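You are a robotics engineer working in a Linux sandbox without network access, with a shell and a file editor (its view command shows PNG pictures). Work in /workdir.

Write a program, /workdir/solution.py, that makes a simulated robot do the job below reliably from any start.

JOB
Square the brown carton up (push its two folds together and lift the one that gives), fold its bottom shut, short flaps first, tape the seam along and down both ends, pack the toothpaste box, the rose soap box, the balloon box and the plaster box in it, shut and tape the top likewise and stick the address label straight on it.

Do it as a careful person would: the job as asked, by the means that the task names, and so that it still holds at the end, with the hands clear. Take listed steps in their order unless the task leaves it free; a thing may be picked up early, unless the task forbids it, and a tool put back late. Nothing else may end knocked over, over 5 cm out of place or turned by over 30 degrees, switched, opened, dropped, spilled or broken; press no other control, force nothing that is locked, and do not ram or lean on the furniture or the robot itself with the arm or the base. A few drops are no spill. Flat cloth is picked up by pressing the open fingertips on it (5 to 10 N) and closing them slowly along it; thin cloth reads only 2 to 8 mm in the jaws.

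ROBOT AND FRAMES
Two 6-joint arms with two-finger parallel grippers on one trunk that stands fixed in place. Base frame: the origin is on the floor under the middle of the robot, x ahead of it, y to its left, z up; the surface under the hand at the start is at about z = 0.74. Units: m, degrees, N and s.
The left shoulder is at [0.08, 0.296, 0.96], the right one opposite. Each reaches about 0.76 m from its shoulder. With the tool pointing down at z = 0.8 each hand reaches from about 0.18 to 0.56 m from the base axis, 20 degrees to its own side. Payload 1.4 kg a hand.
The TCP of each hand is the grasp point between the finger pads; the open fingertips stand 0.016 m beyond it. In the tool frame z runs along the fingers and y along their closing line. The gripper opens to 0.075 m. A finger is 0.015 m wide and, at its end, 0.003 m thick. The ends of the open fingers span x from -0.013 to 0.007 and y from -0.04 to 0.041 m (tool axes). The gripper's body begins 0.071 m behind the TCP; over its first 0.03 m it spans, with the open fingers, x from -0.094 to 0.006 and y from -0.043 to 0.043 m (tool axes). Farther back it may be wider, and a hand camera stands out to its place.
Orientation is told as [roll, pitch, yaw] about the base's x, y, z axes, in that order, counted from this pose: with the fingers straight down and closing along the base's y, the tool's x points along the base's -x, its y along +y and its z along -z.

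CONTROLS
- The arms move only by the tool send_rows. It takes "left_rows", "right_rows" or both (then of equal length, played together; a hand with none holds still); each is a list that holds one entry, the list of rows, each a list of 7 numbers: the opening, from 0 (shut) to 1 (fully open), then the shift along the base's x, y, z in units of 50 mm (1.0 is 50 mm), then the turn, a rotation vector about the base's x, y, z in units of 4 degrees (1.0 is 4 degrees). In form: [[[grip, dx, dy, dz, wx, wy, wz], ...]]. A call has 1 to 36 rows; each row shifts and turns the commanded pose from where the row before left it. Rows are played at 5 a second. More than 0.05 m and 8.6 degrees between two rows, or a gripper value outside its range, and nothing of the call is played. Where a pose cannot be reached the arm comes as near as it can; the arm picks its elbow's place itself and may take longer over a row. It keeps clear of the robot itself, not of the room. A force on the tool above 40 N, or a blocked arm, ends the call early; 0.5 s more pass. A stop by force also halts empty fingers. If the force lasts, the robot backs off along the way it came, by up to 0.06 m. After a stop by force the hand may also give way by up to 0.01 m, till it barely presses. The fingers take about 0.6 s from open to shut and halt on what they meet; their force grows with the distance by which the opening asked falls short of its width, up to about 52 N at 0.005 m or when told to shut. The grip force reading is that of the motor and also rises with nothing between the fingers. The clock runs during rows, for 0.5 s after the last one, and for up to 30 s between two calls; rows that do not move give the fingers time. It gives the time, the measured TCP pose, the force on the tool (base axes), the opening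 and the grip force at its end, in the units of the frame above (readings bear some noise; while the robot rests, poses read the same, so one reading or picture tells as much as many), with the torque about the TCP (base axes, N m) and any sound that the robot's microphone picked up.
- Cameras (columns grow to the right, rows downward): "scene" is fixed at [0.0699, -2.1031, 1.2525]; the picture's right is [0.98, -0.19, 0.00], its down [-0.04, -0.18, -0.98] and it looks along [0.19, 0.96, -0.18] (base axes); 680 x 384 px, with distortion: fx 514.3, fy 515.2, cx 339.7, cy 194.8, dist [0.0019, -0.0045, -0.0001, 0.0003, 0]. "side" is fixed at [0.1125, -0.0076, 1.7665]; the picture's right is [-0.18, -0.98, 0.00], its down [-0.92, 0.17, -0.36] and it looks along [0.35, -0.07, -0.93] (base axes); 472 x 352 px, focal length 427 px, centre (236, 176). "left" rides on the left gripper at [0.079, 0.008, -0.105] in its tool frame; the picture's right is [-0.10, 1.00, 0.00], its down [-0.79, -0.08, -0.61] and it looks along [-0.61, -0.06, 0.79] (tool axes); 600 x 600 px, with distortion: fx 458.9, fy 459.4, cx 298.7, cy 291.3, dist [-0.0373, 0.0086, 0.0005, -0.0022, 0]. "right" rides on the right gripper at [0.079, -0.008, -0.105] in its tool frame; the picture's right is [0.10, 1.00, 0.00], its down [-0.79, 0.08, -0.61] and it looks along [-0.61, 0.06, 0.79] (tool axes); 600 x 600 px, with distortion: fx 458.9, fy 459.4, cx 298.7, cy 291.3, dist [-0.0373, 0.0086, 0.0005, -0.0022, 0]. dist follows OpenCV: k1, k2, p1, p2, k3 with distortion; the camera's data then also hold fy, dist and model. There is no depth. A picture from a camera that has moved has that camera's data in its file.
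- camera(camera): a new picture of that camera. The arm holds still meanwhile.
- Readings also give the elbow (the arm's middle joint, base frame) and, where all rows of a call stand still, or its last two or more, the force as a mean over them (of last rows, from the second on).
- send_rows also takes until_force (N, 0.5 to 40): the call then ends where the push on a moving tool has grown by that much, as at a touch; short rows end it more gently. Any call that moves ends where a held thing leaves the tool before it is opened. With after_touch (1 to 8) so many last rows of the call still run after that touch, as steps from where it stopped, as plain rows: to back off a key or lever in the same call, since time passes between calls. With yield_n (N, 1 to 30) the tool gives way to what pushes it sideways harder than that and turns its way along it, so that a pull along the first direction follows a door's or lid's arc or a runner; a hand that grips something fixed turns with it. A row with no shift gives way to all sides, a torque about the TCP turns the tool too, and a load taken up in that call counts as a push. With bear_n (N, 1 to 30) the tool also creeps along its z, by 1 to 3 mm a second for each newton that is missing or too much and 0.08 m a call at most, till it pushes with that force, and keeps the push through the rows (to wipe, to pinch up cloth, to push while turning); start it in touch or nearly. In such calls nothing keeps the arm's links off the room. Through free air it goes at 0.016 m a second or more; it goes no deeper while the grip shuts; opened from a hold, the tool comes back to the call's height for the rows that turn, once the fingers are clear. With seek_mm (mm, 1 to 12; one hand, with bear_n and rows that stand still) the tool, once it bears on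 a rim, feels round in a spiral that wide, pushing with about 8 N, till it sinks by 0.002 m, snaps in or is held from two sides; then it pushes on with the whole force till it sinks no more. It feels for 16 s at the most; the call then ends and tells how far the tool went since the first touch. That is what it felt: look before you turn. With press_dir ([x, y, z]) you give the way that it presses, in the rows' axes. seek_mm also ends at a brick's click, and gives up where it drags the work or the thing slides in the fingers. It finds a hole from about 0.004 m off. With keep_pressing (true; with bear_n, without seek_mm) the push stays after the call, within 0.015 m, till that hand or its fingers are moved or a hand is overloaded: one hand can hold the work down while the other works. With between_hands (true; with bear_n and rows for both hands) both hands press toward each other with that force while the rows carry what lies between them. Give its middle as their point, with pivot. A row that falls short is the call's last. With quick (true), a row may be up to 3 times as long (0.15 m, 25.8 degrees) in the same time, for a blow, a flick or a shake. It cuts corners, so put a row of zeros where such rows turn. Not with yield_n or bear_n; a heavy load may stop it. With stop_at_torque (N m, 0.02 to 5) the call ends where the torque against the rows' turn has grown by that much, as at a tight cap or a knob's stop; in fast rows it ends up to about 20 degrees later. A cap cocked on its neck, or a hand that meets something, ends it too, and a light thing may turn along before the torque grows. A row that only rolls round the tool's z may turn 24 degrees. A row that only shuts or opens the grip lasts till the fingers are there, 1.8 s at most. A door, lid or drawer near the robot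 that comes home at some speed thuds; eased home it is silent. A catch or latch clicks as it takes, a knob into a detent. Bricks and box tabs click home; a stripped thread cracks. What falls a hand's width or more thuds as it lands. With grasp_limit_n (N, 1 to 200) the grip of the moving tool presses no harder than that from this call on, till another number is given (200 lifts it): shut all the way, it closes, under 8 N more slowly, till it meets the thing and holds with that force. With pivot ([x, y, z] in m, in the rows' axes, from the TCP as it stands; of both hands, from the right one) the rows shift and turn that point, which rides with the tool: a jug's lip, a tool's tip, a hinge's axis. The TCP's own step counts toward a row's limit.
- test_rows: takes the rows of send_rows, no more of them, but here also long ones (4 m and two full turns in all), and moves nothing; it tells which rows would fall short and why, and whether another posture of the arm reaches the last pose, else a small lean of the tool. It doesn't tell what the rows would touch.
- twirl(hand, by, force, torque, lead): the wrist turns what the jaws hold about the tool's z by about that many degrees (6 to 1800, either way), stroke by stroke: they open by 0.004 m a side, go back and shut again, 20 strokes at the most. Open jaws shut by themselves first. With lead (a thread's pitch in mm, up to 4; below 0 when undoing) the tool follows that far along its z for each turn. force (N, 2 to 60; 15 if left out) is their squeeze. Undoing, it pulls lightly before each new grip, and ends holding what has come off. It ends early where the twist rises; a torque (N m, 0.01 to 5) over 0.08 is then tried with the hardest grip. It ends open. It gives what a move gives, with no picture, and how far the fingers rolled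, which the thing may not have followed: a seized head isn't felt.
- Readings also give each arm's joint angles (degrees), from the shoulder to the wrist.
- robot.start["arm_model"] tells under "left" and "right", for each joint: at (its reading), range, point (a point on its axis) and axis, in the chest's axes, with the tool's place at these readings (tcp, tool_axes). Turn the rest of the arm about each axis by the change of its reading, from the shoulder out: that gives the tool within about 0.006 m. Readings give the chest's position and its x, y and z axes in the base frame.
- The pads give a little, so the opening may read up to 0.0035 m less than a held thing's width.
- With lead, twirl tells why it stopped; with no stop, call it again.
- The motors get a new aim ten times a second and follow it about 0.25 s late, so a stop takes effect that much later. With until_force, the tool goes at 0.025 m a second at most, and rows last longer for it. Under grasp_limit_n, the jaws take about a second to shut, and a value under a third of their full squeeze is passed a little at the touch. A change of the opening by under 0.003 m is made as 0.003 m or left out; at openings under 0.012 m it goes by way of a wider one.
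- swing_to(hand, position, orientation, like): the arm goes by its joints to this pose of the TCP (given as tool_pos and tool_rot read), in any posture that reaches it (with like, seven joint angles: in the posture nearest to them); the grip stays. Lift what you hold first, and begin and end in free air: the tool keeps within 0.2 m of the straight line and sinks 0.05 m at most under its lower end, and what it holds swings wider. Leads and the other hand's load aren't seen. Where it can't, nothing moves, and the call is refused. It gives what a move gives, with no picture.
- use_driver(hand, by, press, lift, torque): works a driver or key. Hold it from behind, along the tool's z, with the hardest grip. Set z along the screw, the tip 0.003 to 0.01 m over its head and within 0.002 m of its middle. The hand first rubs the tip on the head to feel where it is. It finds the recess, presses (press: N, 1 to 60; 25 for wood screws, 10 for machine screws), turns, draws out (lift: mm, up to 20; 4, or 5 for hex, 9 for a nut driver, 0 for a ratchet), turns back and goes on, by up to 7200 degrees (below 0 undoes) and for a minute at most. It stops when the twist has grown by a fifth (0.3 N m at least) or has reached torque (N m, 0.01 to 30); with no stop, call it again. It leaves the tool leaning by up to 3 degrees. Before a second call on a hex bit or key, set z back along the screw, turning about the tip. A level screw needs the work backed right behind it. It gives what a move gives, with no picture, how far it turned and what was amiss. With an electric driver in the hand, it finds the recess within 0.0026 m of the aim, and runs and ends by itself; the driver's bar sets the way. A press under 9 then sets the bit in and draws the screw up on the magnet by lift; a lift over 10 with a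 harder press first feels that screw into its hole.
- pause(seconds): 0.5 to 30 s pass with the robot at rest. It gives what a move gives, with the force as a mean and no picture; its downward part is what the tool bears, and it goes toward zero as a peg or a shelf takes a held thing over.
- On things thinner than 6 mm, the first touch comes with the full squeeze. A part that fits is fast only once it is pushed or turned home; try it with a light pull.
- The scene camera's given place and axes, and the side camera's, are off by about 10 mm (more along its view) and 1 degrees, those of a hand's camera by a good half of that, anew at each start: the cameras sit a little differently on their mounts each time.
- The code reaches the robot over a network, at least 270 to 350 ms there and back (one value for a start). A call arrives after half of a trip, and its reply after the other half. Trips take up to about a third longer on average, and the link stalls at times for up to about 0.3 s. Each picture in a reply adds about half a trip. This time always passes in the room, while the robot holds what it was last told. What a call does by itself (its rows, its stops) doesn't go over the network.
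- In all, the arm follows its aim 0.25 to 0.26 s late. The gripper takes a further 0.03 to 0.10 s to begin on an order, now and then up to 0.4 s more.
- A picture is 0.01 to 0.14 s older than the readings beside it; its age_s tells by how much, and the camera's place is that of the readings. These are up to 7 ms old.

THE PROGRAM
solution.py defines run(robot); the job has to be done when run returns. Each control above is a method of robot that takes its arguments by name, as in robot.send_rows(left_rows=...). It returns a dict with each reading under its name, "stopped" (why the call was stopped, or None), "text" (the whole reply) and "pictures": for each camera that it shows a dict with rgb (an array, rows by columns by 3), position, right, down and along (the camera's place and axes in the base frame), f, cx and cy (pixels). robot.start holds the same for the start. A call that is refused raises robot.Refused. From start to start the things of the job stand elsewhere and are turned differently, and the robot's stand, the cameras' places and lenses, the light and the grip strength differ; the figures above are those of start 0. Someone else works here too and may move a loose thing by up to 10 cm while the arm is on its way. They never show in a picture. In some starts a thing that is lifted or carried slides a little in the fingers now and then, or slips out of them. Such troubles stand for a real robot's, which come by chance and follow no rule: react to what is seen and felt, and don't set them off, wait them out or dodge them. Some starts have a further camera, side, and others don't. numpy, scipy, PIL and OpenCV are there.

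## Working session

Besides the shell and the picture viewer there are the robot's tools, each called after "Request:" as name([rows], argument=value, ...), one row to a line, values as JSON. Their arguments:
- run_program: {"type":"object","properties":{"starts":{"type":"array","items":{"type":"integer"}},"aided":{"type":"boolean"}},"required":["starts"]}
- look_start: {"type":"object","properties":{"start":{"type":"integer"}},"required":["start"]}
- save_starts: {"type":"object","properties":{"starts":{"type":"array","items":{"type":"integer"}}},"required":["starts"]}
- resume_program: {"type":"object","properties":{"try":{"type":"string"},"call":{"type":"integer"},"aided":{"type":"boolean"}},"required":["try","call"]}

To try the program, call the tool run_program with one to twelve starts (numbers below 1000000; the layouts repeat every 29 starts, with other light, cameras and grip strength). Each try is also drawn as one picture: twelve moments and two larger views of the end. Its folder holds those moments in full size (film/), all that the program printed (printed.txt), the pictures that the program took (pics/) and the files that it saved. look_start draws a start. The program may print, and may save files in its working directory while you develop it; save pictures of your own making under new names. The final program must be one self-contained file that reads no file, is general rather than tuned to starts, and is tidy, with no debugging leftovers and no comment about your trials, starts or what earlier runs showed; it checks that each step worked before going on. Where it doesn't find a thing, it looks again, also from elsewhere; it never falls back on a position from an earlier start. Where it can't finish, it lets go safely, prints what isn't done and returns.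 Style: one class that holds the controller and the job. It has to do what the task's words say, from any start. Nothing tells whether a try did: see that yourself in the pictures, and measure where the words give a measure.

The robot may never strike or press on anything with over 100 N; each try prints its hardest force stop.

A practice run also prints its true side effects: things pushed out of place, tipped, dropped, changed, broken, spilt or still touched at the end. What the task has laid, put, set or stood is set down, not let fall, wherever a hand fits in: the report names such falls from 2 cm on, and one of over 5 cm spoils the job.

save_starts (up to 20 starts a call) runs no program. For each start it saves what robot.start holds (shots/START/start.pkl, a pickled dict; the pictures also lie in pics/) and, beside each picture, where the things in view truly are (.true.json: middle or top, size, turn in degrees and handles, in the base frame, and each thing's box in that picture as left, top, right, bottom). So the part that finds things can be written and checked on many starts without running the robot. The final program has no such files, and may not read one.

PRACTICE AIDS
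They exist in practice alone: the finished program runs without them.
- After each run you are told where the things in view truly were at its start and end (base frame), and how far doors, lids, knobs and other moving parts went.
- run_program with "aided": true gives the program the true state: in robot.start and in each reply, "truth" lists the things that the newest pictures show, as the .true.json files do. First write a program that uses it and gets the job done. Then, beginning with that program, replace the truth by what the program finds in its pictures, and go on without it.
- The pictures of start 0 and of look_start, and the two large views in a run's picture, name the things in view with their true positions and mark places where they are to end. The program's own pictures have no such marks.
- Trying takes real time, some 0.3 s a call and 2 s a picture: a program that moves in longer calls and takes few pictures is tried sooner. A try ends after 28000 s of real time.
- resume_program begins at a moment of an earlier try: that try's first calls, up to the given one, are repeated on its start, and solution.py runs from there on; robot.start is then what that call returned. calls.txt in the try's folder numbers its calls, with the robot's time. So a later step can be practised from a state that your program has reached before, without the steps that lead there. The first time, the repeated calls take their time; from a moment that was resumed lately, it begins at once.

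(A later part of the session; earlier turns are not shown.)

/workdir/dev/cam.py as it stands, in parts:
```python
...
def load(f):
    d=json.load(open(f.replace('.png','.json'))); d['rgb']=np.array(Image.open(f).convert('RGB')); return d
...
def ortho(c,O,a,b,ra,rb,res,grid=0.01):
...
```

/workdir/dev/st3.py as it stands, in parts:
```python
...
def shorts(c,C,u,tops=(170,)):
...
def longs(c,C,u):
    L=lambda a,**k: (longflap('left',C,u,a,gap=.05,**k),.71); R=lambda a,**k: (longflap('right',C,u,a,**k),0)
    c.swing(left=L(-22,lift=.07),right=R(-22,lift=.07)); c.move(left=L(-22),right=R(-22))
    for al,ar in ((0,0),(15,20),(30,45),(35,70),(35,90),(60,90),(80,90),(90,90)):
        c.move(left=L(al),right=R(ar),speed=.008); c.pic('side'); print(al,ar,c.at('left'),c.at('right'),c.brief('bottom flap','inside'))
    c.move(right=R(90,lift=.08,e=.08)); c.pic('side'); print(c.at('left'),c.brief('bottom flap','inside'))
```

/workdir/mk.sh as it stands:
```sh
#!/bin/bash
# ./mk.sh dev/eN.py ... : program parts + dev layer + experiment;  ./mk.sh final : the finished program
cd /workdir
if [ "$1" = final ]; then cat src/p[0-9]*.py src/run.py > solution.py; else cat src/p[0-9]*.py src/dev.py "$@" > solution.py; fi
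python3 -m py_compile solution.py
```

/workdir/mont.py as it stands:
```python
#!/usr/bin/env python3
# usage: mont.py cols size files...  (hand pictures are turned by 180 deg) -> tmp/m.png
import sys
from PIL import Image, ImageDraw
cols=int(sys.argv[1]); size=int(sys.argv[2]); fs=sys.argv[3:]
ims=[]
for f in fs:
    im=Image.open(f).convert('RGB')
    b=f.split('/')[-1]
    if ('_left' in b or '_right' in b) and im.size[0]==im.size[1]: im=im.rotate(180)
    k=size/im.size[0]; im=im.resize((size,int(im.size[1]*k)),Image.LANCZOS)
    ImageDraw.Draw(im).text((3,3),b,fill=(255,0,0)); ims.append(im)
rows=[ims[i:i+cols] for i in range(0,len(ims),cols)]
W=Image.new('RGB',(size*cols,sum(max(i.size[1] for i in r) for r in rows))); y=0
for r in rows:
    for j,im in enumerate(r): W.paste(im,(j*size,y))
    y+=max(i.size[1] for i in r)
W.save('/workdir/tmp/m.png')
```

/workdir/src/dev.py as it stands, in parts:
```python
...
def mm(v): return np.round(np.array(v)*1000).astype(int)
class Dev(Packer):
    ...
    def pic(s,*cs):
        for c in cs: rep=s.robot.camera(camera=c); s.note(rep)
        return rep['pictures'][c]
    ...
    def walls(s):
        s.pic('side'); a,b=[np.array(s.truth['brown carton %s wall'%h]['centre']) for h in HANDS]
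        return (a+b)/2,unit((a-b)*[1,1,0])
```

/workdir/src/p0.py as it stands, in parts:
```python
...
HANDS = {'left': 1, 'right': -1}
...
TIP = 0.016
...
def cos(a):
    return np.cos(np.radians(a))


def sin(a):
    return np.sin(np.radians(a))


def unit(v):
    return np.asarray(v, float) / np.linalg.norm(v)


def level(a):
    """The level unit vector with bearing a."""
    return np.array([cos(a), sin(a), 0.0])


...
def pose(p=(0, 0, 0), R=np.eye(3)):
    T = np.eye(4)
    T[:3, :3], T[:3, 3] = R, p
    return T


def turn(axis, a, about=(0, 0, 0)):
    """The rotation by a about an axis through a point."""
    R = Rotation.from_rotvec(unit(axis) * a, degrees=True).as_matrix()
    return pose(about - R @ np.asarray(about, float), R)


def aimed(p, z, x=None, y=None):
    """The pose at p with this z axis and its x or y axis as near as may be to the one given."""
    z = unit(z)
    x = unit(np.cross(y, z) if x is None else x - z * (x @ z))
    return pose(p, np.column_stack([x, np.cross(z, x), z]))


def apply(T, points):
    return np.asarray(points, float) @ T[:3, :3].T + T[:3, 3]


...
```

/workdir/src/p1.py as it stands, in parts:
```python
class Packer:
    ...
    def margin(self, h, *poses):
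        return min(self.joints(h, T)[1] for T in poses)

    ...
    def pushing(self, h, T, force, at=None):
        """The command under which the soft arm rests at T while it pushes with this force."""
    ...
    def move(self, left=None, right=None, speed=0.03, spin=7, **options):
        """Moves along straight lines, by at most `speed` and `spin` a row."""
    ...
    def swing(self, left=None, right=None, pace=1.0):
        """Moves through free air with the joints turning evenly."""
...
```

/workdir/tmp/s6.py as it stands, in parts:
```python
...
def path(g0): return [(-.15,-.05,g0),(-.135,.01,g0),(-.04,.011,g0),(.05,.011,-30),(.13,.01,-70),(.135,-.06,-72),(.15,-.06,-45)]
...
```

View /workdir/tmp/m.png

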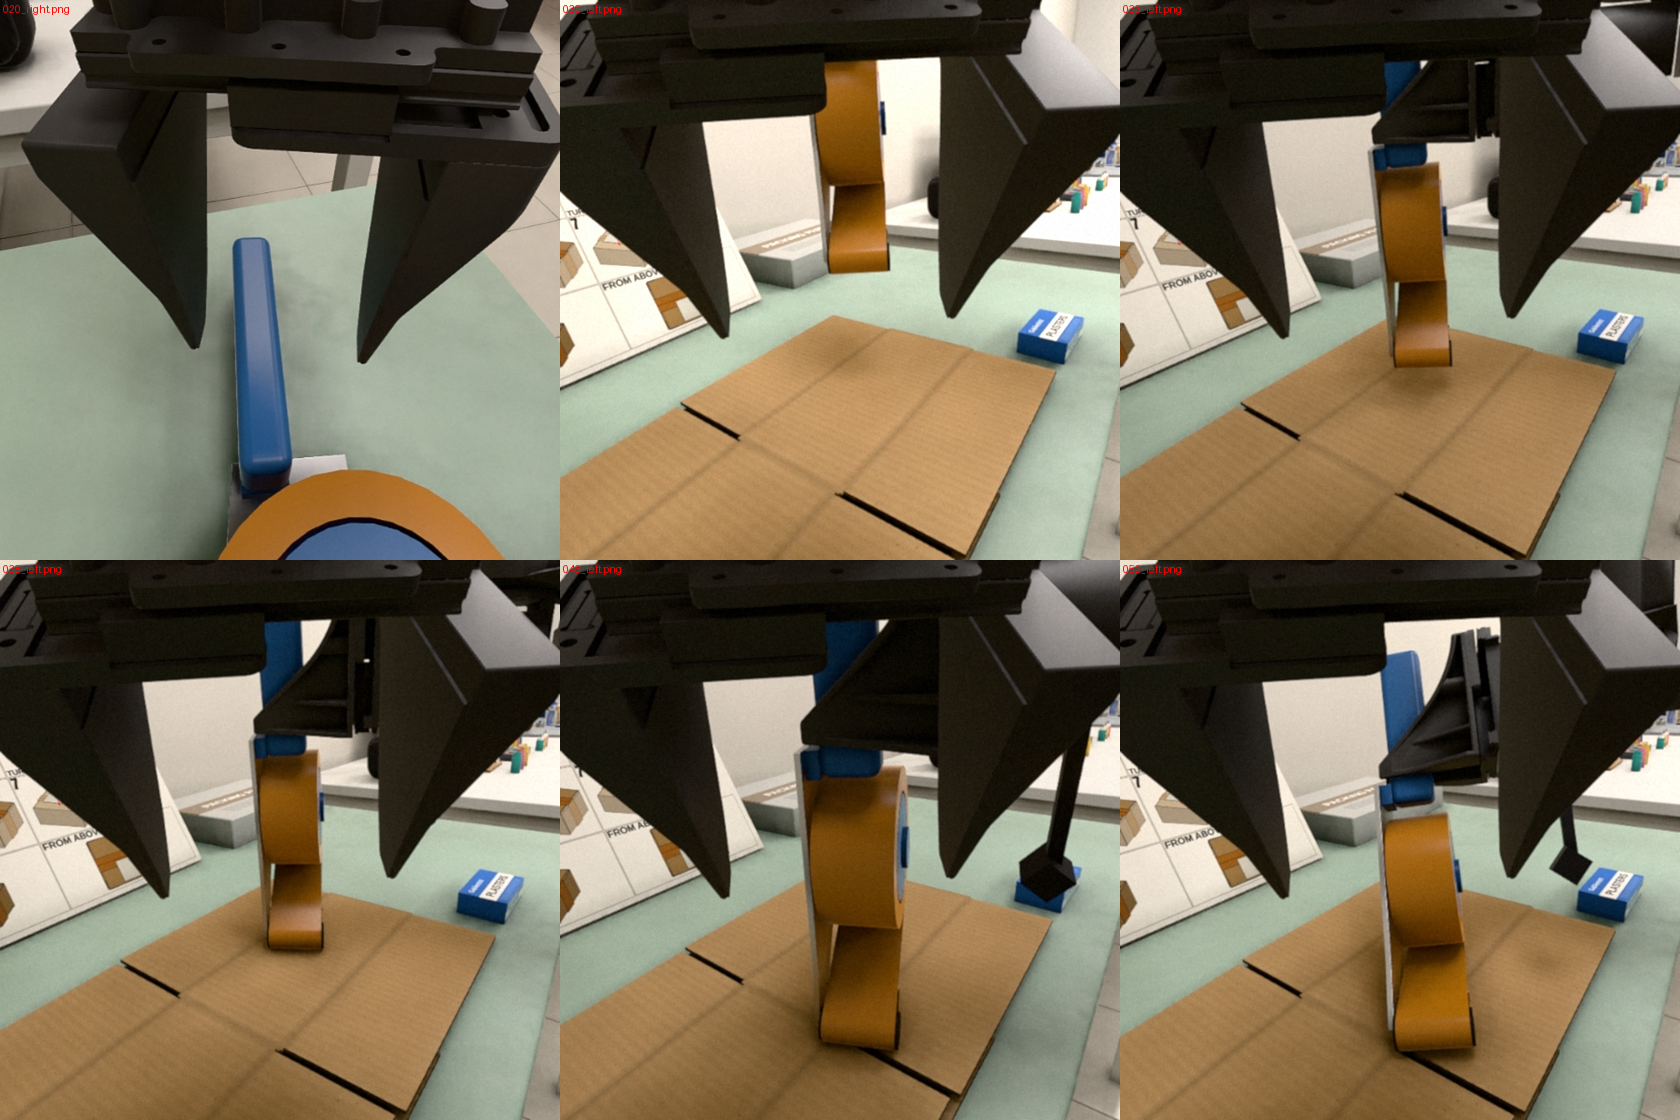

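```bash
cd /workdir && tail -5 runs/029_start3/calls.txt; cat > dev/e15.py <<'E'
def run(robot):
    c=Dev(robot); C,u=c.walls(); shorts(c,C,u,(155,175))
    C,u=c.walls(); longs(c,C,u)
E
./mk.sh dev/st3.py dev/e15.py; tail -3 runs/028_start3/calls.txt
```

```text
69 117.7 s camera
70 119.6 s send_rows
71 120.0 s camera
72 140.9 s pause
73 141.2 s camera
44 80.6 s send_rows
45 82.0 s send_rows
46 82.4 s camera
```

Request:
resume_program(try="028_start3", call=46, aided=true)

```text
start 3: the program ran to its end; ended at 126 s after 32 calls; force stops 0; side effects: sa carton back bottom is still touched; sa carton front bottom is still touched; picture: runs/031_start3/film.png
truly, at the start (base frame, m): toothpaste box middle [0.31, 0.191, 0.756], turned 104.0 degrees; brown carton inside top [0.405, -0.005, 0.828], turned -90.0 degrees; rose soap box middle [0.419, 0.245, 0.755], turned 168.0 degrees; balloon box middle [0.351, 0.367, 0.758], turned 138.0 degrees; plaster box middle [0.335, -0.37, 0.753], turned -93.0 degrees; address label middle [0.535, 0.24, 0.815], turned -90.0 degrees; blue tape gun middle [0.484, -0.441, 0.769], turned 10.0 degrees; brown carton right bottom flap middle [0.36, -0.21, 0.745], turned to -0.0 degrees (shut 90.0, open 0.0); brown carton back bottom flap middle [0.356, -0.175, 0.752], turned to 0.0 degrees (shut 90.0, open 0.0); brown carton right wall middle [0.45, -0.21, 0.745], turned to 2.0 degrees (shut 90.0, open 0.0); brown carton back wall middle [0.45, -0.175, 0.752], turned to 178.0 degrees (shut 90.0, open 0.0); brown carton right top flap middle [0.54, -0.21, 0.745], turned to -0.0 degrees (shut 90.0, open 0.0); brown carton back top flap middle [0.544, -0.175, 0.752], turned to 0.0 degrees (shut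 90.0, open 0.0)
truly, at the end (base frame, m): brown carton middle [0.363, -0.098, 0.876], turned -65.0 degrees; toothpaste box middle [0.31, 0.191, 0.756], turned 104.0 degrees; brown carton inside top [0.442, -0.061, 0.921], turned -65.0 degrees; rose soap box middle [0.419, 0.245, 0.755], turned 168.0 degrees; balloon box middle [0.351, 0.367, 0.758], turned 138.0 degrees; plaster box middle [0.335, -0.37, 0.753], turned -93.0 degrees; address label middle [0.535, 0.24, 0.815], turned -90.0 degrees; brown carton left bottom flap middle [0.409, 0.014, 0.924], turned to 89.1 degrees (shut 90.0, open 0.0); brown carton back bottom flap middle [0.484, -0.035, 0.948], turned to 61.0 degrees (shut 90.0, open 0.0); brown carton front bottom flap middle [0.365, -0.097, 0.97], turned to 3.4 degrees (shut 90.0, open 0.0); brown carton left wall middle [0.39, 0.052, 0.876], turned to 92.0 degrees (shut 90.0, open 0.0); brown carton back wall middle [0.518, -0.019, 0.876], turned to 88.0 degrees (shut 90.0, open 0.0); brown carton right bottom flap middle [0.472, -0.131, 0.925], turned to 86.9 degrees (shut 90.0, open 0.0); brown carton right wall middle [0.492, -0.169, 0.876], turned to 92.0 degrees (shut 90.0, open 0.0); brown carton left top flap middle [0.39, 0.053, 0.786], turned to -0.4 degrees (shut 90.0, open 0.0); brown carton back top flap middle [0.519, -0.019, 0.783], turned to -1.2 degrees (shut 90.0, open 0.0)
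truly, parts that move: brown carton right bottom flap turns from 90 (shut) to 0 (open) degrees: -0 at the start, -0 to 148.9 on the way, 86.9 at the end; brown carton back bottom flap turns from 90 (shut) to 0 (open) degrees: 0 at the start, 0 to 61 on the way, 61 at the end; brown carton right wall turns from 90 (shut) to 0 (open) degrees: 2 at the start, 2 to 92 on the way, 92 at the end; brown carton back wall turns from 90 (shut) to 0 (open) degrees: 178 at the start, 88 to 178 on the way, 88 at the end; brown carton right top flap turns from 90 (shut) to 0 (open) degrees: -0 at the start, -0 to -0 on the way, 0 at the end; brown carton back top flap turns from 90 (shut) to 0 (open) degrees: 0 at the start, -1.2 to 2.2 on the way, -1.2 at the end; brown carton left wall turns from 90 (shut) to 0 (open) degrees: 87.7 at the start, 87.7 to 92 on the way, 92 at the end; brown carton left bottom flap turns from 90 (shut) to 0 (open) degrees: 0.1 at the start, 0.1 to 160.3 on the way, 89.1 at the end
155 l tip[439  40 884] F[-2 -1  1] w0 r tip[ 436 -126  888] F[0 3 3] w0 bbf:0 fbf:0 lbf:143 rbf:128
   back bbf:0 fbf:0 i:[409 -37 921]y-92tNone lbf:77 rbf:68
175 l tip[439  54 875] F[ 0 -3  1] w0 r tip[ 434 -140  877] F[-2  2  2] w0 bbf:0 fbf:0 lbf:160 rbf:149
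   back bbf:0 fbf:0 i:[410 -37 921]y-92tNone lbf:88 rbf:80
0 0 l tip[476 -16 988] F[ 3 -1  1] w53 r tip[319 -63 986] F[-3 -1 -1] w0 bbf:2 fbf:2 i:[402 -37 921]y-89tNone lbf:88 rbf:80
15 20 l tip[468 -14 986] F[4 2 1] w54 r tip[331 -67 980] F[-4 -1  0] w0 bbf:7 fbf:7 i:[407 -42 921]y-85tNone lbf:88 rbf:80
30 45 l tip[463 -11 984] F[ 8  2 -1] w54 r tip[343 -66 965] F[-9 -3  3] w0 bbf:12 fbf:11 i:[416 -44 921]y-80tNone lbf:88 rbf:81
35 70 l tip[466  -7 983] F[9 2 0] w54 r tip[347 -64 945] F[-8 -2  6] w0 bbf:16 fbf:10 i:[425 -42 921]y-78tNone lbf:88 rbf:81
35 90 l tip[471  -5 983] F[9 2 0] w54 r tip[361 -61 932] F[-9 -6 14] w0 bbf:23 fbf:9 i:[441 -39 921]y-78tNone lbf:88 rbf:81
60 90 l tip[468  -6 979] F[13  5  3] w54 r tip[361 -61 932] F[-10  -5  14] w0 bbf:26 fbf:8 i:[442 -39 921]y-78tNone lbf:88 rbf:82
80 90 l tip[468  -6 970] F[8 8 9] w54 r tip[365 -61 932] F[-8 -4 13] w0 bbf:32 fbf:6 i:[446 -39 919]y-78tNone lbf:88 rbf:83
90 90 l tip[468 -10 964] F[ 6  7 11] w54 r tip[365 -61 932] F[-8 -4 12] w0 bbf:36 fbf:6 i:[446 -39 919]y-78tNone lbf:88 rbf:84
l tip[440 -23 954] F[2 1 6] w54 bbf:61 fbf:3 i:[442 -61 921]y-65tNone lbf:89 rbf:87
```

```bash
cd /workdir && ls runs/031_start3/pics/*.png | tail -12 | xargs ./mont.py 4 420
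```

```text
(no output)
```

View /workdir/tmp/m.png

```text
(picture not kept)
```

```bash
cd /workdir
cat runs/013_start3/calls.txt | sed -n 15,45p | tr '\n' ';'; cat runs/013_start3/printed.txt | cut -c1-260 | tail -42
```

```text
15 29.8 s camera;16 31.1 s send_rows;17 32.7 s send_rows;18 34.6 s send_rows;19 34.9 s camera;20 37.9 s send_rows;21 38.4 s camera;22 46.6 s send_rows;23 46.9 s camera;24 47.4 s camera;25 50.2 s send_rows;26 50.5 s camera;27 52.5 s send_rows;28 53.9 s send_rows;29 55.5 s send_rows;30 55.8 s camera;31 57.8 s send_rows;32 59.6 s send_rows;33 61.4 s send_rows;34 63.3 s send_rows;35 65.1 s send_rows;36 65.4 s camera;37 65.9 s camera;38 68.3 s send_rows;39 68.6 s camera;40 71.0 s send_rows;41 71.3 s camera;42 73.3 s send_rows;43 73.6 s camera;44 75.6 s send_rows;45 75.9 s camera;   e-0.03 roller e,s,z [ 0.0185  0.0091 -0.0185] gam -7.9
   T C inside:[0.405, -0.005, 0.828] y-90.0 tNone | blue tape gun:[0.451, -0.151, 0.911] y-62.0 t90
61.4  r at [ 0.4394 -0.1019  0.9407] [-73 -81 103] err [ 1.2  8.1 17.7] F [0.3, -1.7, 3.1] w 0.0218
   e0 roller e,s,z [ 0.0499  0.0111 -0.0186] gam -8.1
   T C inside:[0.405, -0.005, 0.828] y-90.0 tNone | blue tape gun:[0.431, -0.126, 0.911] y-65.0 t90
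63.3  r at [ 0.4222 -0.076   0.9414] [-74 -81 104] err [ 0.6 10.2 18. ] F [1.8, -0.3, 1.6] w 0.0218
   e0.03 roller e,s,z [ 0.0796  0.0105 -0.0179] gam -8.5
   T C inside:[0.405, -0.005, 0.828] y-90.0 tNone | blue tape gun:[0.414, -0.099, 0.911] y-65.0 t89
65.1  r at [ 0.4132 -0.0678  0.9409] [-73 -81  98] err [ 8.1 -5.5 16.7] F [2.6, -12.7, 2.9] w 0.0218
   e0.06 roller e,s,z [ 0.0942  0.0124 -0.0184] gam -7.8
   T C inside:[0.405, -0.005, 0.828] y-90.0 tNone | blue tape gun:[0.403, -0.093, 0.91] y-73.0 t89
    roller e,s,z [ 0.0942  0.0124 -0.0184] gam -7.8
   T C inside:[0.405, -0.005, 0.828] y-90.0 tNone | blue tape gun:[0.403, -0.093, 0.91] y-73.0 t89
68.3  r at [ 0.4413 -0.1085  0.9284] [ 55 -78 -26] err [-5.3  7.6 -7. ] F [-0.4, 0.1, -3.6] w 0.0218
   g0 roller e,s,z [ 0.1052  0.021  -0.0176] gam 10.6
   T C inside:[0.405, -0.005, 0.828] y-90.0 tNone | blue tape gun:[0.422, -0.119, 0.893] y142.0 t85
71.0  r at [ 0.4773 -0.162   0.9018] [ 71 -60 -44] err [ -8.    5.9 -16.9] F [-1.6, 0.7, -2.9] w 0.0218
   g20 roller e,s,z [ 0.0946  0.0201 -0.0134] gam 29.0
   T C inside:[0.405, -0.005, 0.828] y-90.0 tNone | blue tape gun:[0.45, -0.16, 0.867] y133.0 t83
73.3  r at [ 0.502  -0.1936  0.8791] [ 77 -48 -50] err [ -8.2   7.5 -12.9] F [-0.4, -0.3, -2.1] w 0.0218
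   g35 roller e,s,z [ 0.0852  0.011  -0.0058] gam 41.8
   T C inside:[0.405, -0.005, 0.828] y-90.0 tNone | blue tape gun:[0.471, -0.182, 0.847] y128.0 t84
  !! unreachable right [ 0.529 -0.226  0.854] [ 89. -44. -54.] [ -8.  49. 131. -88.  47.  45.]
75.6  r at [ 0.5252 -0.2179  0.8607] [ 85 -35 -55] err [-3.8  8.5  6.3] F [-2.2, -0.3, 3.7] w 0.0218
   g50 roller e,s,z [ 0.076  -0.0034  0.0144] gam 55.3
   T C inside:[0.405, -0.008, 0.833] y-90.0 tNone | blue tape gun:[0.49, -0.197, 0.835] y124.0 t89
  !! unreachable right [ 0.531 -0.23   0.845] [ 89. -42. -54.] [ -8.  52. 129. -89.  47.  48.]
  !! unreachable right [ 0.534 -0.233  0.836] [ 89. -39. -54.] [ -9.  54. 127. -90.  46.  50.]
  !! unreachable right [ 0.536 -0.236  0.827] [ 89. -36. -54.] [ -9.  57. 125. -91.  45.  53.]
  !! unreachable right [ 0.538 -0.239  0.818] [ 89. -33. -55.] [-10.  60. 123. -92.  45.  56.]
  !! unreachable right [ 0.54  -0.242  0.809] [ 89. -30. -55.] [-11.  63. 121. -93.  44.  59.]
77.9  r at [ 0.5478 -0.243   0.8267] [ 85 -11 -59] err [ 7.5 -1.  18.1] F [4.1, -8.7, 24.7] w 0.022
   g65 roller e,s,z [ 0.06   -0.0233  0.0596] gam 79.3
   T C inside:[0.406, -0.008, 0.833] y-90.0 tNone | blue tape gun:[0.508, -0.214, 0.822] y123.0 t86
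  !! unreachable right [ 0.54  -0.241  0.818] [ 89. -31. -55.] [-10.  60. 123. -92.  45.  58.]
  !! unreachable right [ 0.539 -0.239  0.828] [ 89. -32. -55.] [-10.  58. 124. -91.  45.  58.]
  !! unreachable right [ 0.538 -0.238  0.837] [ 90. -32. -55.] [-10.  56. 125. -90.  45.  57.]
  !! unreachable right [ 0.537 -0.237  0.847] [ 90. -33. -55.] [-10.  53. 126. -89.  45.  56.]
82.0  r at [ 0.5238 -0.2168  0.9303] [ 82 -31 -54] err [ -5.1   7.6 -12.5] F [-0.6, -0.2, -5.1] w 0.0218
   up roller e,s,z [ 0.0826 -0.0019  0.0958] gam 59.0
   T C inside:[0.405, -0.005, 0.828] y-90.0 tNone | blue tape gun:[0.485, -0.196, 0.905] y126.0 t85
[{'name': 'blue tape gun', 'centre': [0.485, -0.196, 0.905], 'size': [0.307, 0.125, 0.058], 'yaw': 126.0, 'tilt': 85, 'foot_top_z': [0.771, 1.038], 'handles': [[0.529, -0.253, 0.967]]}]
```

```bash
cd /workdir && cat > dev/e16.py <<'E'
def look(h,target,az,el,dist,off=18):
    d=level(az)*cos(el)-Z*sin(el); up=level(az)*sin(el)+Z*cos(el)
    return aimed(target-dist*d,d,x=-up)@turn(Y,off)@pose(-np.array([.079,.008*HANDS[h],-.105]))
def run(robot):
    c=Dev(robot); c.pic('side'); t=c.truth['blue tape gun']; G=pose(t['centre'])@turn(Z,t['yaw'])
    P=apply(G,[.125,-.025,.01])
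    for az,el,dist in ((0,88,.19),(-80,60,.21),(-100,35,.24),(60,45,.22),(-140,55,.22),(170,75,.22)):
        T=look('right',P,az,el,dist); m=c.margin('right',T); print(az,el,round(m),mm(T[:3,3]))
        if m<-15: continue
        c.swing(right=[(pose(.1*Z)@c.aim['right'],1),(pose(.1*Z)@T,1),(T,1)]); c.pic('right')
E
./mk.sh dev/e16.py
```

```text
(no output)
```

Request:
run_program(starts=[3], aided=true)

```text
start 3: the program ran to its end; ended at 1 s after 1 calls; force stops 0; side effects: none; picture: runs/032_start3/film.png
truly, at the start (base frame, m): toothpaste box middle [0.31, 0.191, 0.756], turned 104.0 degrees; brown carton inside top [0.405, -0.005, 0.828], turned -90.0 degrees; rose soap box middle [0.419, 0.245, 0.755], turned 168.0 degrees; balloon box middle [0.351, 0.367, 0.758], turned 138.0 degrees; plaster box middle [0.335, -0.37, 0.753], turned -93.0 degrees; address label middle [0.535, 0.24, 0.815], turned -90.0 degrees; blue tape gun middle [0.484, -0.441, 0.769], turned 10.0 degrees; brown carton right bottom flap middle [0.36, -0.21, 0.745], turned to -0.0 degrees (shut 90.0, open 0.0); brown carton back bottom flap middle [0.356, -0.175, 0.752], turned to 0.0 degrees (shut 90.0, open 0.0); brown carton right wall middle [0.45, -0.21, 0.745], turned to 2.0 degrees (shut 90.0, open 0.0); brown carton back wall middle [0.45, -0.175, 0.752], turned to 178.0 degrees (shut 90.0, open 0.0); brown carton right top flap middle [0.54, -0.21, 0.745], turned to -0.0 degrees (shut 90.0, open 0.0); brown carton back top flap middle [0.544, -0.175, 0.752], turned to 0.0 degrees (shut 90.0, open 0.0)
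truly, at the end (base frame, m): toothpaste box middle [0.31, 0.191, 0.756], turned 104.0 degrees; brown carton inside top [0.405, -0.005, 0.828], turned -90.0 degrees; rose soap box middle [0.419, 0.245, 0.755], turned 168.0 degrees; balloon box middle [0.351, 0.367, 0.758], turned 138.0 degrees; plaster box middle [0.335, -0.37, 0.753], turned -93.0 degrees; address label middle [0.535, 0.24, 0.815], turned -90.0 degrees; blue tape gun middle [0.484, -0.441, 0.769], turned 10.0 degrees; brown carton right bottom flap middle [0.36, -0.21, 0.745], turned to -0.0 degrees (shut 90.0, open 0.0); brown carton back bottom flap middle [0.356, -0.175, 0.752], turned to 0.0 degrees (shut 90.0, open 0.0); brown carton right wall middle [0.45, -0.21, 0.745], turned to 2.0 degrees (shut 90.0, open 0.0); brown carton back wall middle [0.45, -0.175, 0.752], turned to 178.0 degrees (shut 90.0, open 0.0); brown carton right top flap middle [0.54, -0.21, 0.745], turned to -0.0 degrees (shut 90.0, open 0.0); brown carton back top flap middle [0.544, -0.175, 0.752], turned to 0.0 degrees (shut 90.0, open 0.0)
truly, parts that move: brown carton right bottom flap turns from 90 (shut) to 0 (open) degrees: -0 at the start, -0 to -0 on the way, -0 at the end; brown carton back bottom flap turns from 90 (shut) to 0 (open) degrees: 0 at the start, 0 to 0 on the way, 0 at the end; brown carton right wall turns from 90 (shut) to 0 (open) degrees: 2 at the start, 2 to 2 on the way, 2 at the end; brown carton back wall turns from 90 (shut) to 0 (open) degrees: 178 at the start, 178 to 178 on the way, 178 at the end; brown carton right top flap turns from 90 (shut) to 0 (open) degrees: -0 at the start, -0 to -0 on the way, -0 at the end; brown carton back top flap turns from 90 (shut) to 0 (open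) degrees: 0 at the start, 0 to 0 on the way, 0 at the end
0 88 -197 [ 652 -436  846]
-80 60 -70 [ 618 -437  875]
-100 35 -87 [ 632 -376  880]
60 45 -41 [ 586 -472  877]
-140 55 -104 [ 632 -437  882]
170 75 -56 [ 594 -449  883]
```

```bash
cd /workdir && cat > dev/e16.py <<'E'
def look(c,h,target,d,dist,offs=(12,22,32)):
    d=unit(d); base=aimed(target-dist*d,d,x=unit(np.cross(d,[.1,.9,.3])))
    return max((base@turn(Z,r)@turn(Y,o)@pose(-np.array([.079,.008*HANDS[h],-.105])) for r in range(0,360,15) for o in offs),key=lambda T:c.margin(h,T))
def grasp(tilt,flip,xg=-.05):
    z=-Z*cos(tilt)+X*sin(tilt); return aimed([xg,-.0175,-.024],z,x=X if flip else -X)@pose(-TIP*Z)
ROLLER=np.array([.142,-.051,0])
def gun(C,T,e,dz,g):
    t=level(T); return aimed(C+e*t+dz*Z,np.cross(Z,t),x=-Z*cos(g)+t*sin(g))@pose(-ROLLER)
def run(robot):
    c=Dev(robot); c.opening['right']=0; H=grasp(0,1)
    for G,dirs in ((pose([.40,-.16,.86])@turn(Z,90),((0,0,-1),(.5,-.5,-1),(.5,-1,-.3),(1,-.3,-.4),(1,-.8,-.6))),
                   (gun(np.array([.42,-.02,.93]),120,0,0,70),((0,-1,-.5),(.5,-1,0),(1,-1,-.2),(0,-.5,-1)))):
        print('gun',round(c.margin('right',G@H)))
        c.swing(left=pose([.35,.3,1.05],np.diag([-1,1,-1])),right=G@H,pace=.7)
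        P=apply(G,[.125,-.025,0])
        for d in dirs:
            T=look(c,'left',P,d,.24); m=c.margin('left',T); print(d,round(m),mm(T[:3,3]))
            if m<-10: continue
            try:
                c.swing(left=[(T@pose(-.06*Z),1),(T,1)]); c.pic('left'); c.move(left=T@pose(-.06*Z))
            except robot.Refused as e: print('refused',str(e)[:80])
E
./mk.sh dev/e16.py
```

```text
(no output)
```

Request:
resume_program(try="013_start3", call=21, aided=true)

```text
start 3: the program ran to its end; ended at 92 s after 29 calls; force stops 0; side effects: sa gun is still touched; picture: runs/033_start3/film.png
truly, at the start (base frame, m): toothpaste box middle [0.31, 0.191, 0.756], turned 104.0 degrees; brown carton inside top [0.405, -0.005, 0.828], turned -90.0 degrees; rose soap box middle [0.419, 0.245, 0.755], turned 168.0 degrees; balloon box middle [0.351, 0.367, 0.758], turned 138.0 degrees; plaster box middle [0.335, -0.37, 0.753], turned -93.0 degrees; address label middle [0.535, 0.24, 0.815], turned -90.0 degrees; blue tape gun middle [0.484, -0.441, 0.769], turned 10.0 degrees; brown carton right bottom flap middle [0.36, -0.21, 0.745], turned to -0.0 degrees (shut 90.0, open 0.0); brown carton back bottom flap middle [0.356, -0.175, 0.752], turned to 0.0 degrees (shut 90.0, open 0.0); brown carton right wall middle [0.45, -0.21, 0.745], turned to 2.0 degrees (shut 90.0, open 0.0); brown carton back wall middle [0.45, -0.175, 0.752], turned to 178.0 degrees (shut 90.0, open 0.0); brown carton right top flap middle [0.54, -0.21, 0.745], turned to -0.0 degrees (shut 90.0, open 0.0); brown carton back top flap middle [0.544, -0.175, 0.752], turned to 0.0 degrees (shut 90.0, open 0.0)
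truly, at the end (base frame, m): brown carton middle [0.45, -0.005, 0.742], turned -90.0 degrees; toothpaste box middle [0.31, 0.191, 0.756], turned 104.0 degrees; brown carton inside top [0.405, -0.005, 0.828], turned -90.0 degrees; rose soap box middle [0.419, 0.245, 0.755], turned 168.0 degrees; balloon box middle [0.351, 0.367, 0.758], turned 138.0 degrees; plaster box middle [0.335, -0.37, 0.753], turned -93.0 degrees; address label middle [0.535, 0.24, 0.815], turned -90.0 degrees; blue tape gun middle [0.483, -0.147, 0.937], turned 122.0 degrees; brown carton back top flap middle [0.544, -0.175, 0.752], turned to 0.0 degrees (shut 90.0, open 0.0); brown carton back wall middle [0.45, -0.175, 0.752], turned to 178.0 degrees (shut 90.0, open 0.0); brown carton right top flap middle [0.54, -0.21, 0.745], turned to -0.0 degrees (shut 90.0, open 0.0); brown carton right wall middle [0.45, -0.21, 0.745], turned to 2.0 degrees (shut 90.0, open 0.0); brown carton back bottom flap middle [0.356, -0.175, 0.752], turned to 0.0 degrees (shut 90.0, open 0.0); brown carton right bottom flap middle [0.36, -0.21, 0.745], turned to -0.0 degrees (shut 90.0, open 0.0); brown carton front top flap middle [0.544, -0.005, 0.742], turned to 0.0 degrees (shut 90.0, open 0.0); brown carton left top flap middle [0.54, 0.03, 0.749], turned to 0.0 degrees (shut 90.0, open 0.0)
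truly, parts that move: brown carton right bottom flap turns from 90 (shut) to 0 (open) degrees: -0 at the start, -0 to -0 on the way, -0 at the end; brown carton back bottom flap turns from 90 (shut) to 0 (open) degrees: 0 at the start, 0 to 0 on the way, 0 at the end; brown carton right wall turns from 90 (shut) to 0 (open) degrees: 2 at the start, 2 to 2 on the way, 2 at the end; brown carton back wall turns from 90 (shut) to 0 (open) degrees: 178 at the start, 178 to 178 on the way, 178 at the end; brown carton right top flap turns from 90 (shut) to 0 (open) degrees: -0 at the start, -0 to -0 on the way, -0 at the end; brown carton back top flap turns from 90 (shut) to 0 (open) degrees: 0 at the start, 0 to 0 on the way, 0 at the end; brown carton left bottom flap turns from 90 (shut) to 0 (open) degrees: 0 at the start, 0 to 0 on the way, 0 at the end; brown carton front bottom flap turns from 90 (shut) to 0 (open) degrees: 0 at the start, 0 to 0 on the way, 0 at the end
gun 21
(0, 0, -1) 17 [411 -32 969]
(0.5, -0.5, -1) 53 [352 -11 950]
(0.5, -1, -0.3) 54 [373  53 900]
(1, -0.3, -0.4) 62 [329 -14 910]
(1, -0.8, -0.6) 63 [348  19 918]
gun 15
(0, -1, -0.5) 48 [412  47 987]
(0.5, -1, 0) 47 [379  54 924]
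(1, -1, -0.2) 47 [354  30 939]
(0, -0.5, -1) 28 [ 419    7 1009]
```

```bash
cd /workdir && python3 - <<'E'
import glob
from PIL import Image
fs=sorted(glob.glob('runs/033_start3/pics/*_left.png')); print(len(fs))
W=Image.new('RGB',(1500,1500))
for i,f in enumerate(fs[-9:]):
    im=Image.open(f).convert('RGB').rotate(180).crop((130,220,470,560)).resize((500,500),Image.LANCZOS); W.paste(im,(i%3*500,i//3*500))
W.save('tmp/m.png')
E
```

```text
9
```

View /workdir/tmp/m.png

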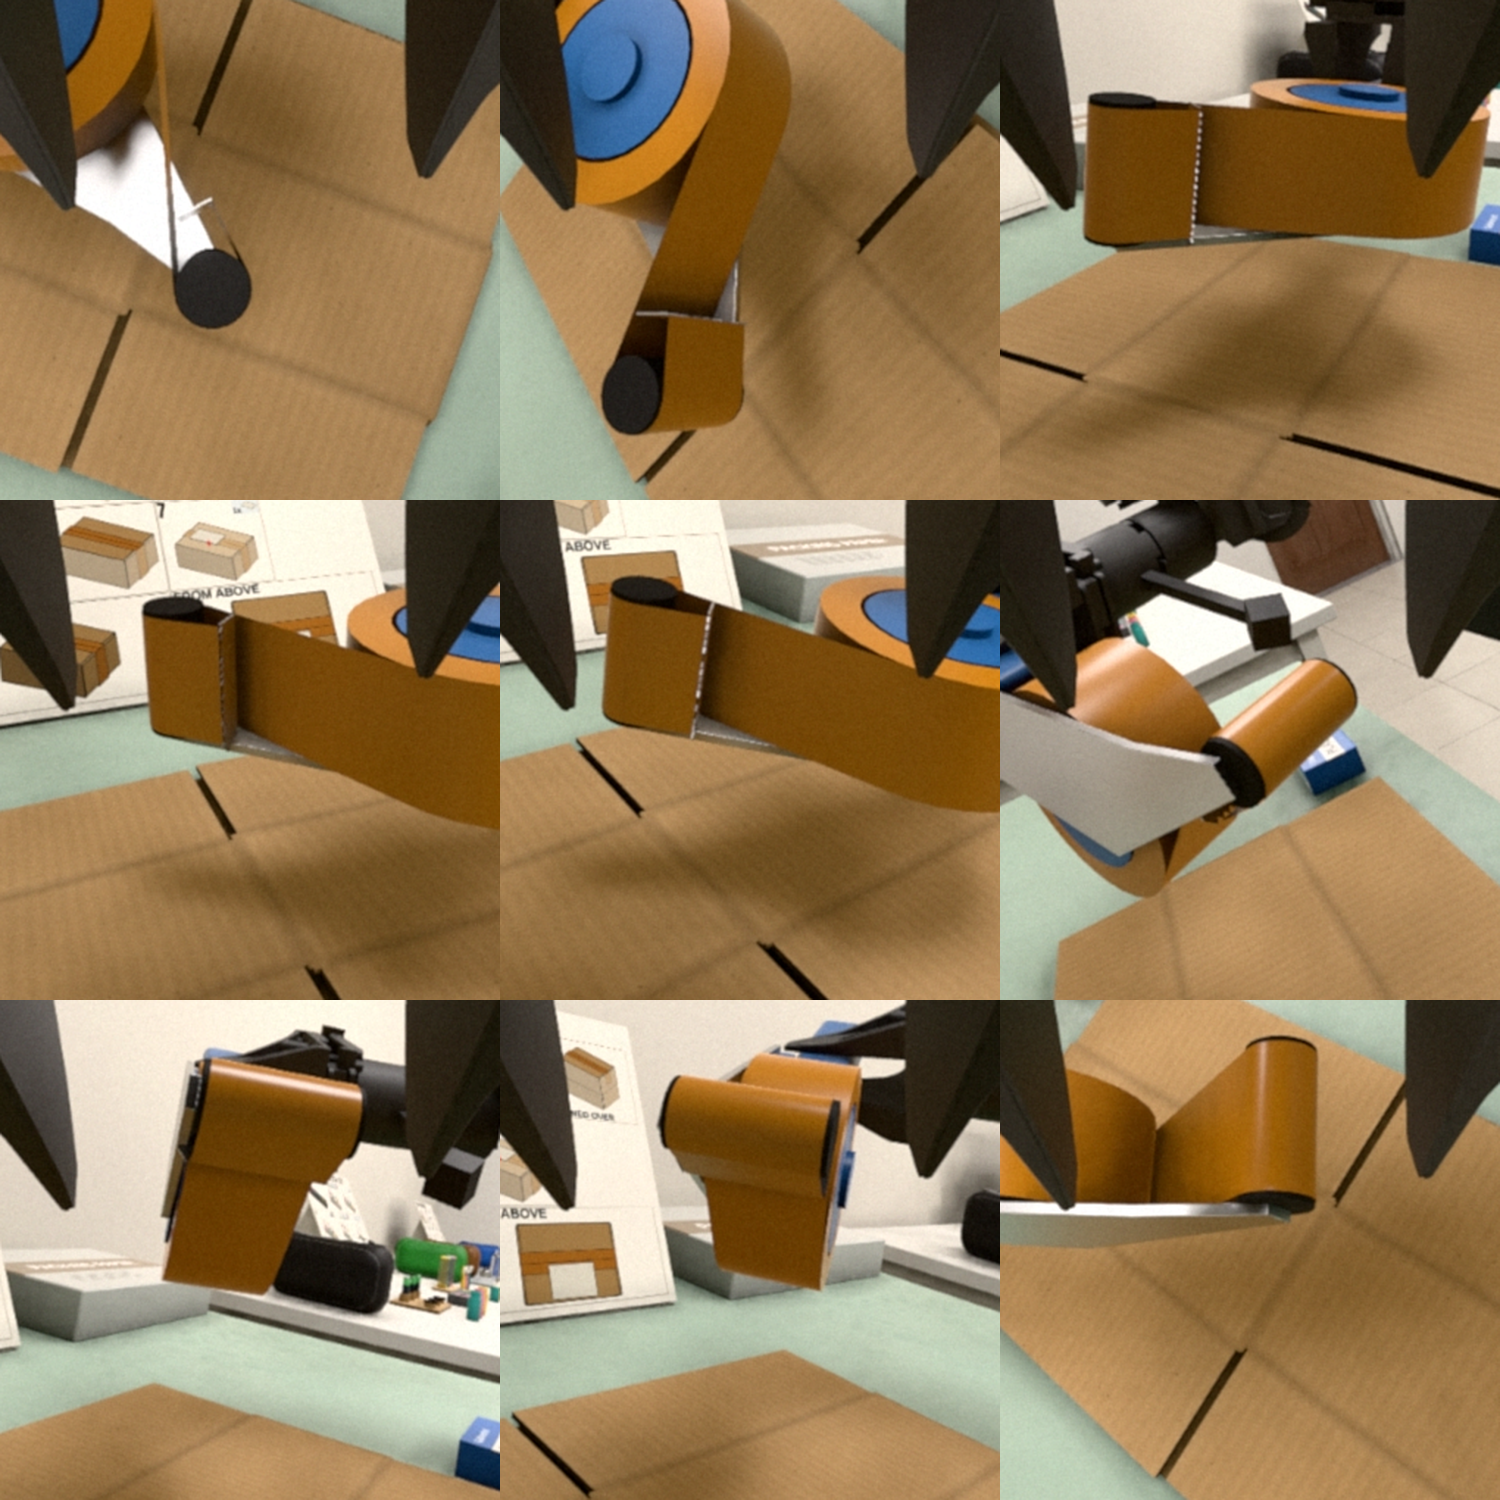

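```bash
cd /workdir && python3 - <<'E'
import sys,glob,json; sys.path.insert(0,'dev')
from cam import *
fs=sorted(glob.glob('runs/033_start3/pics/*_left.png'))
ims=[]
for f in fs[:2]:
    c=load(f); ims.append(ortho(c,[.40,-.16,.86+.027],[0,1,0],[1,0,0],(-.03,.19),(-.10,.10),.0003))
n=0
for i in range(32):
    try: T=json.load(open(f'shots/{i}/pics/000_right.true.json'))['things']
    except: continue
    g=[t for t in T if 'gun' in t['name']]
    if g and g[0]['box'][2]-g[0]['box'][0]>150:
        print(i,g[0]['box'],g[0]['yaw'])
c=load('shots/3/pics/000_right.png'); a=np.radians(10)
ims.append(ortho(c,[.484,-.441,.796],[np.cos(a),np.sin(a),0],[np.sin(a),-np.cos(a),0],(-.03,.19),(-.10,.10),.0003))
Image.fromarray(np.hstack(ims)).save('tmp/m.png')
E
```

```text
5 [282, 59, 462, 409] -3.0
```

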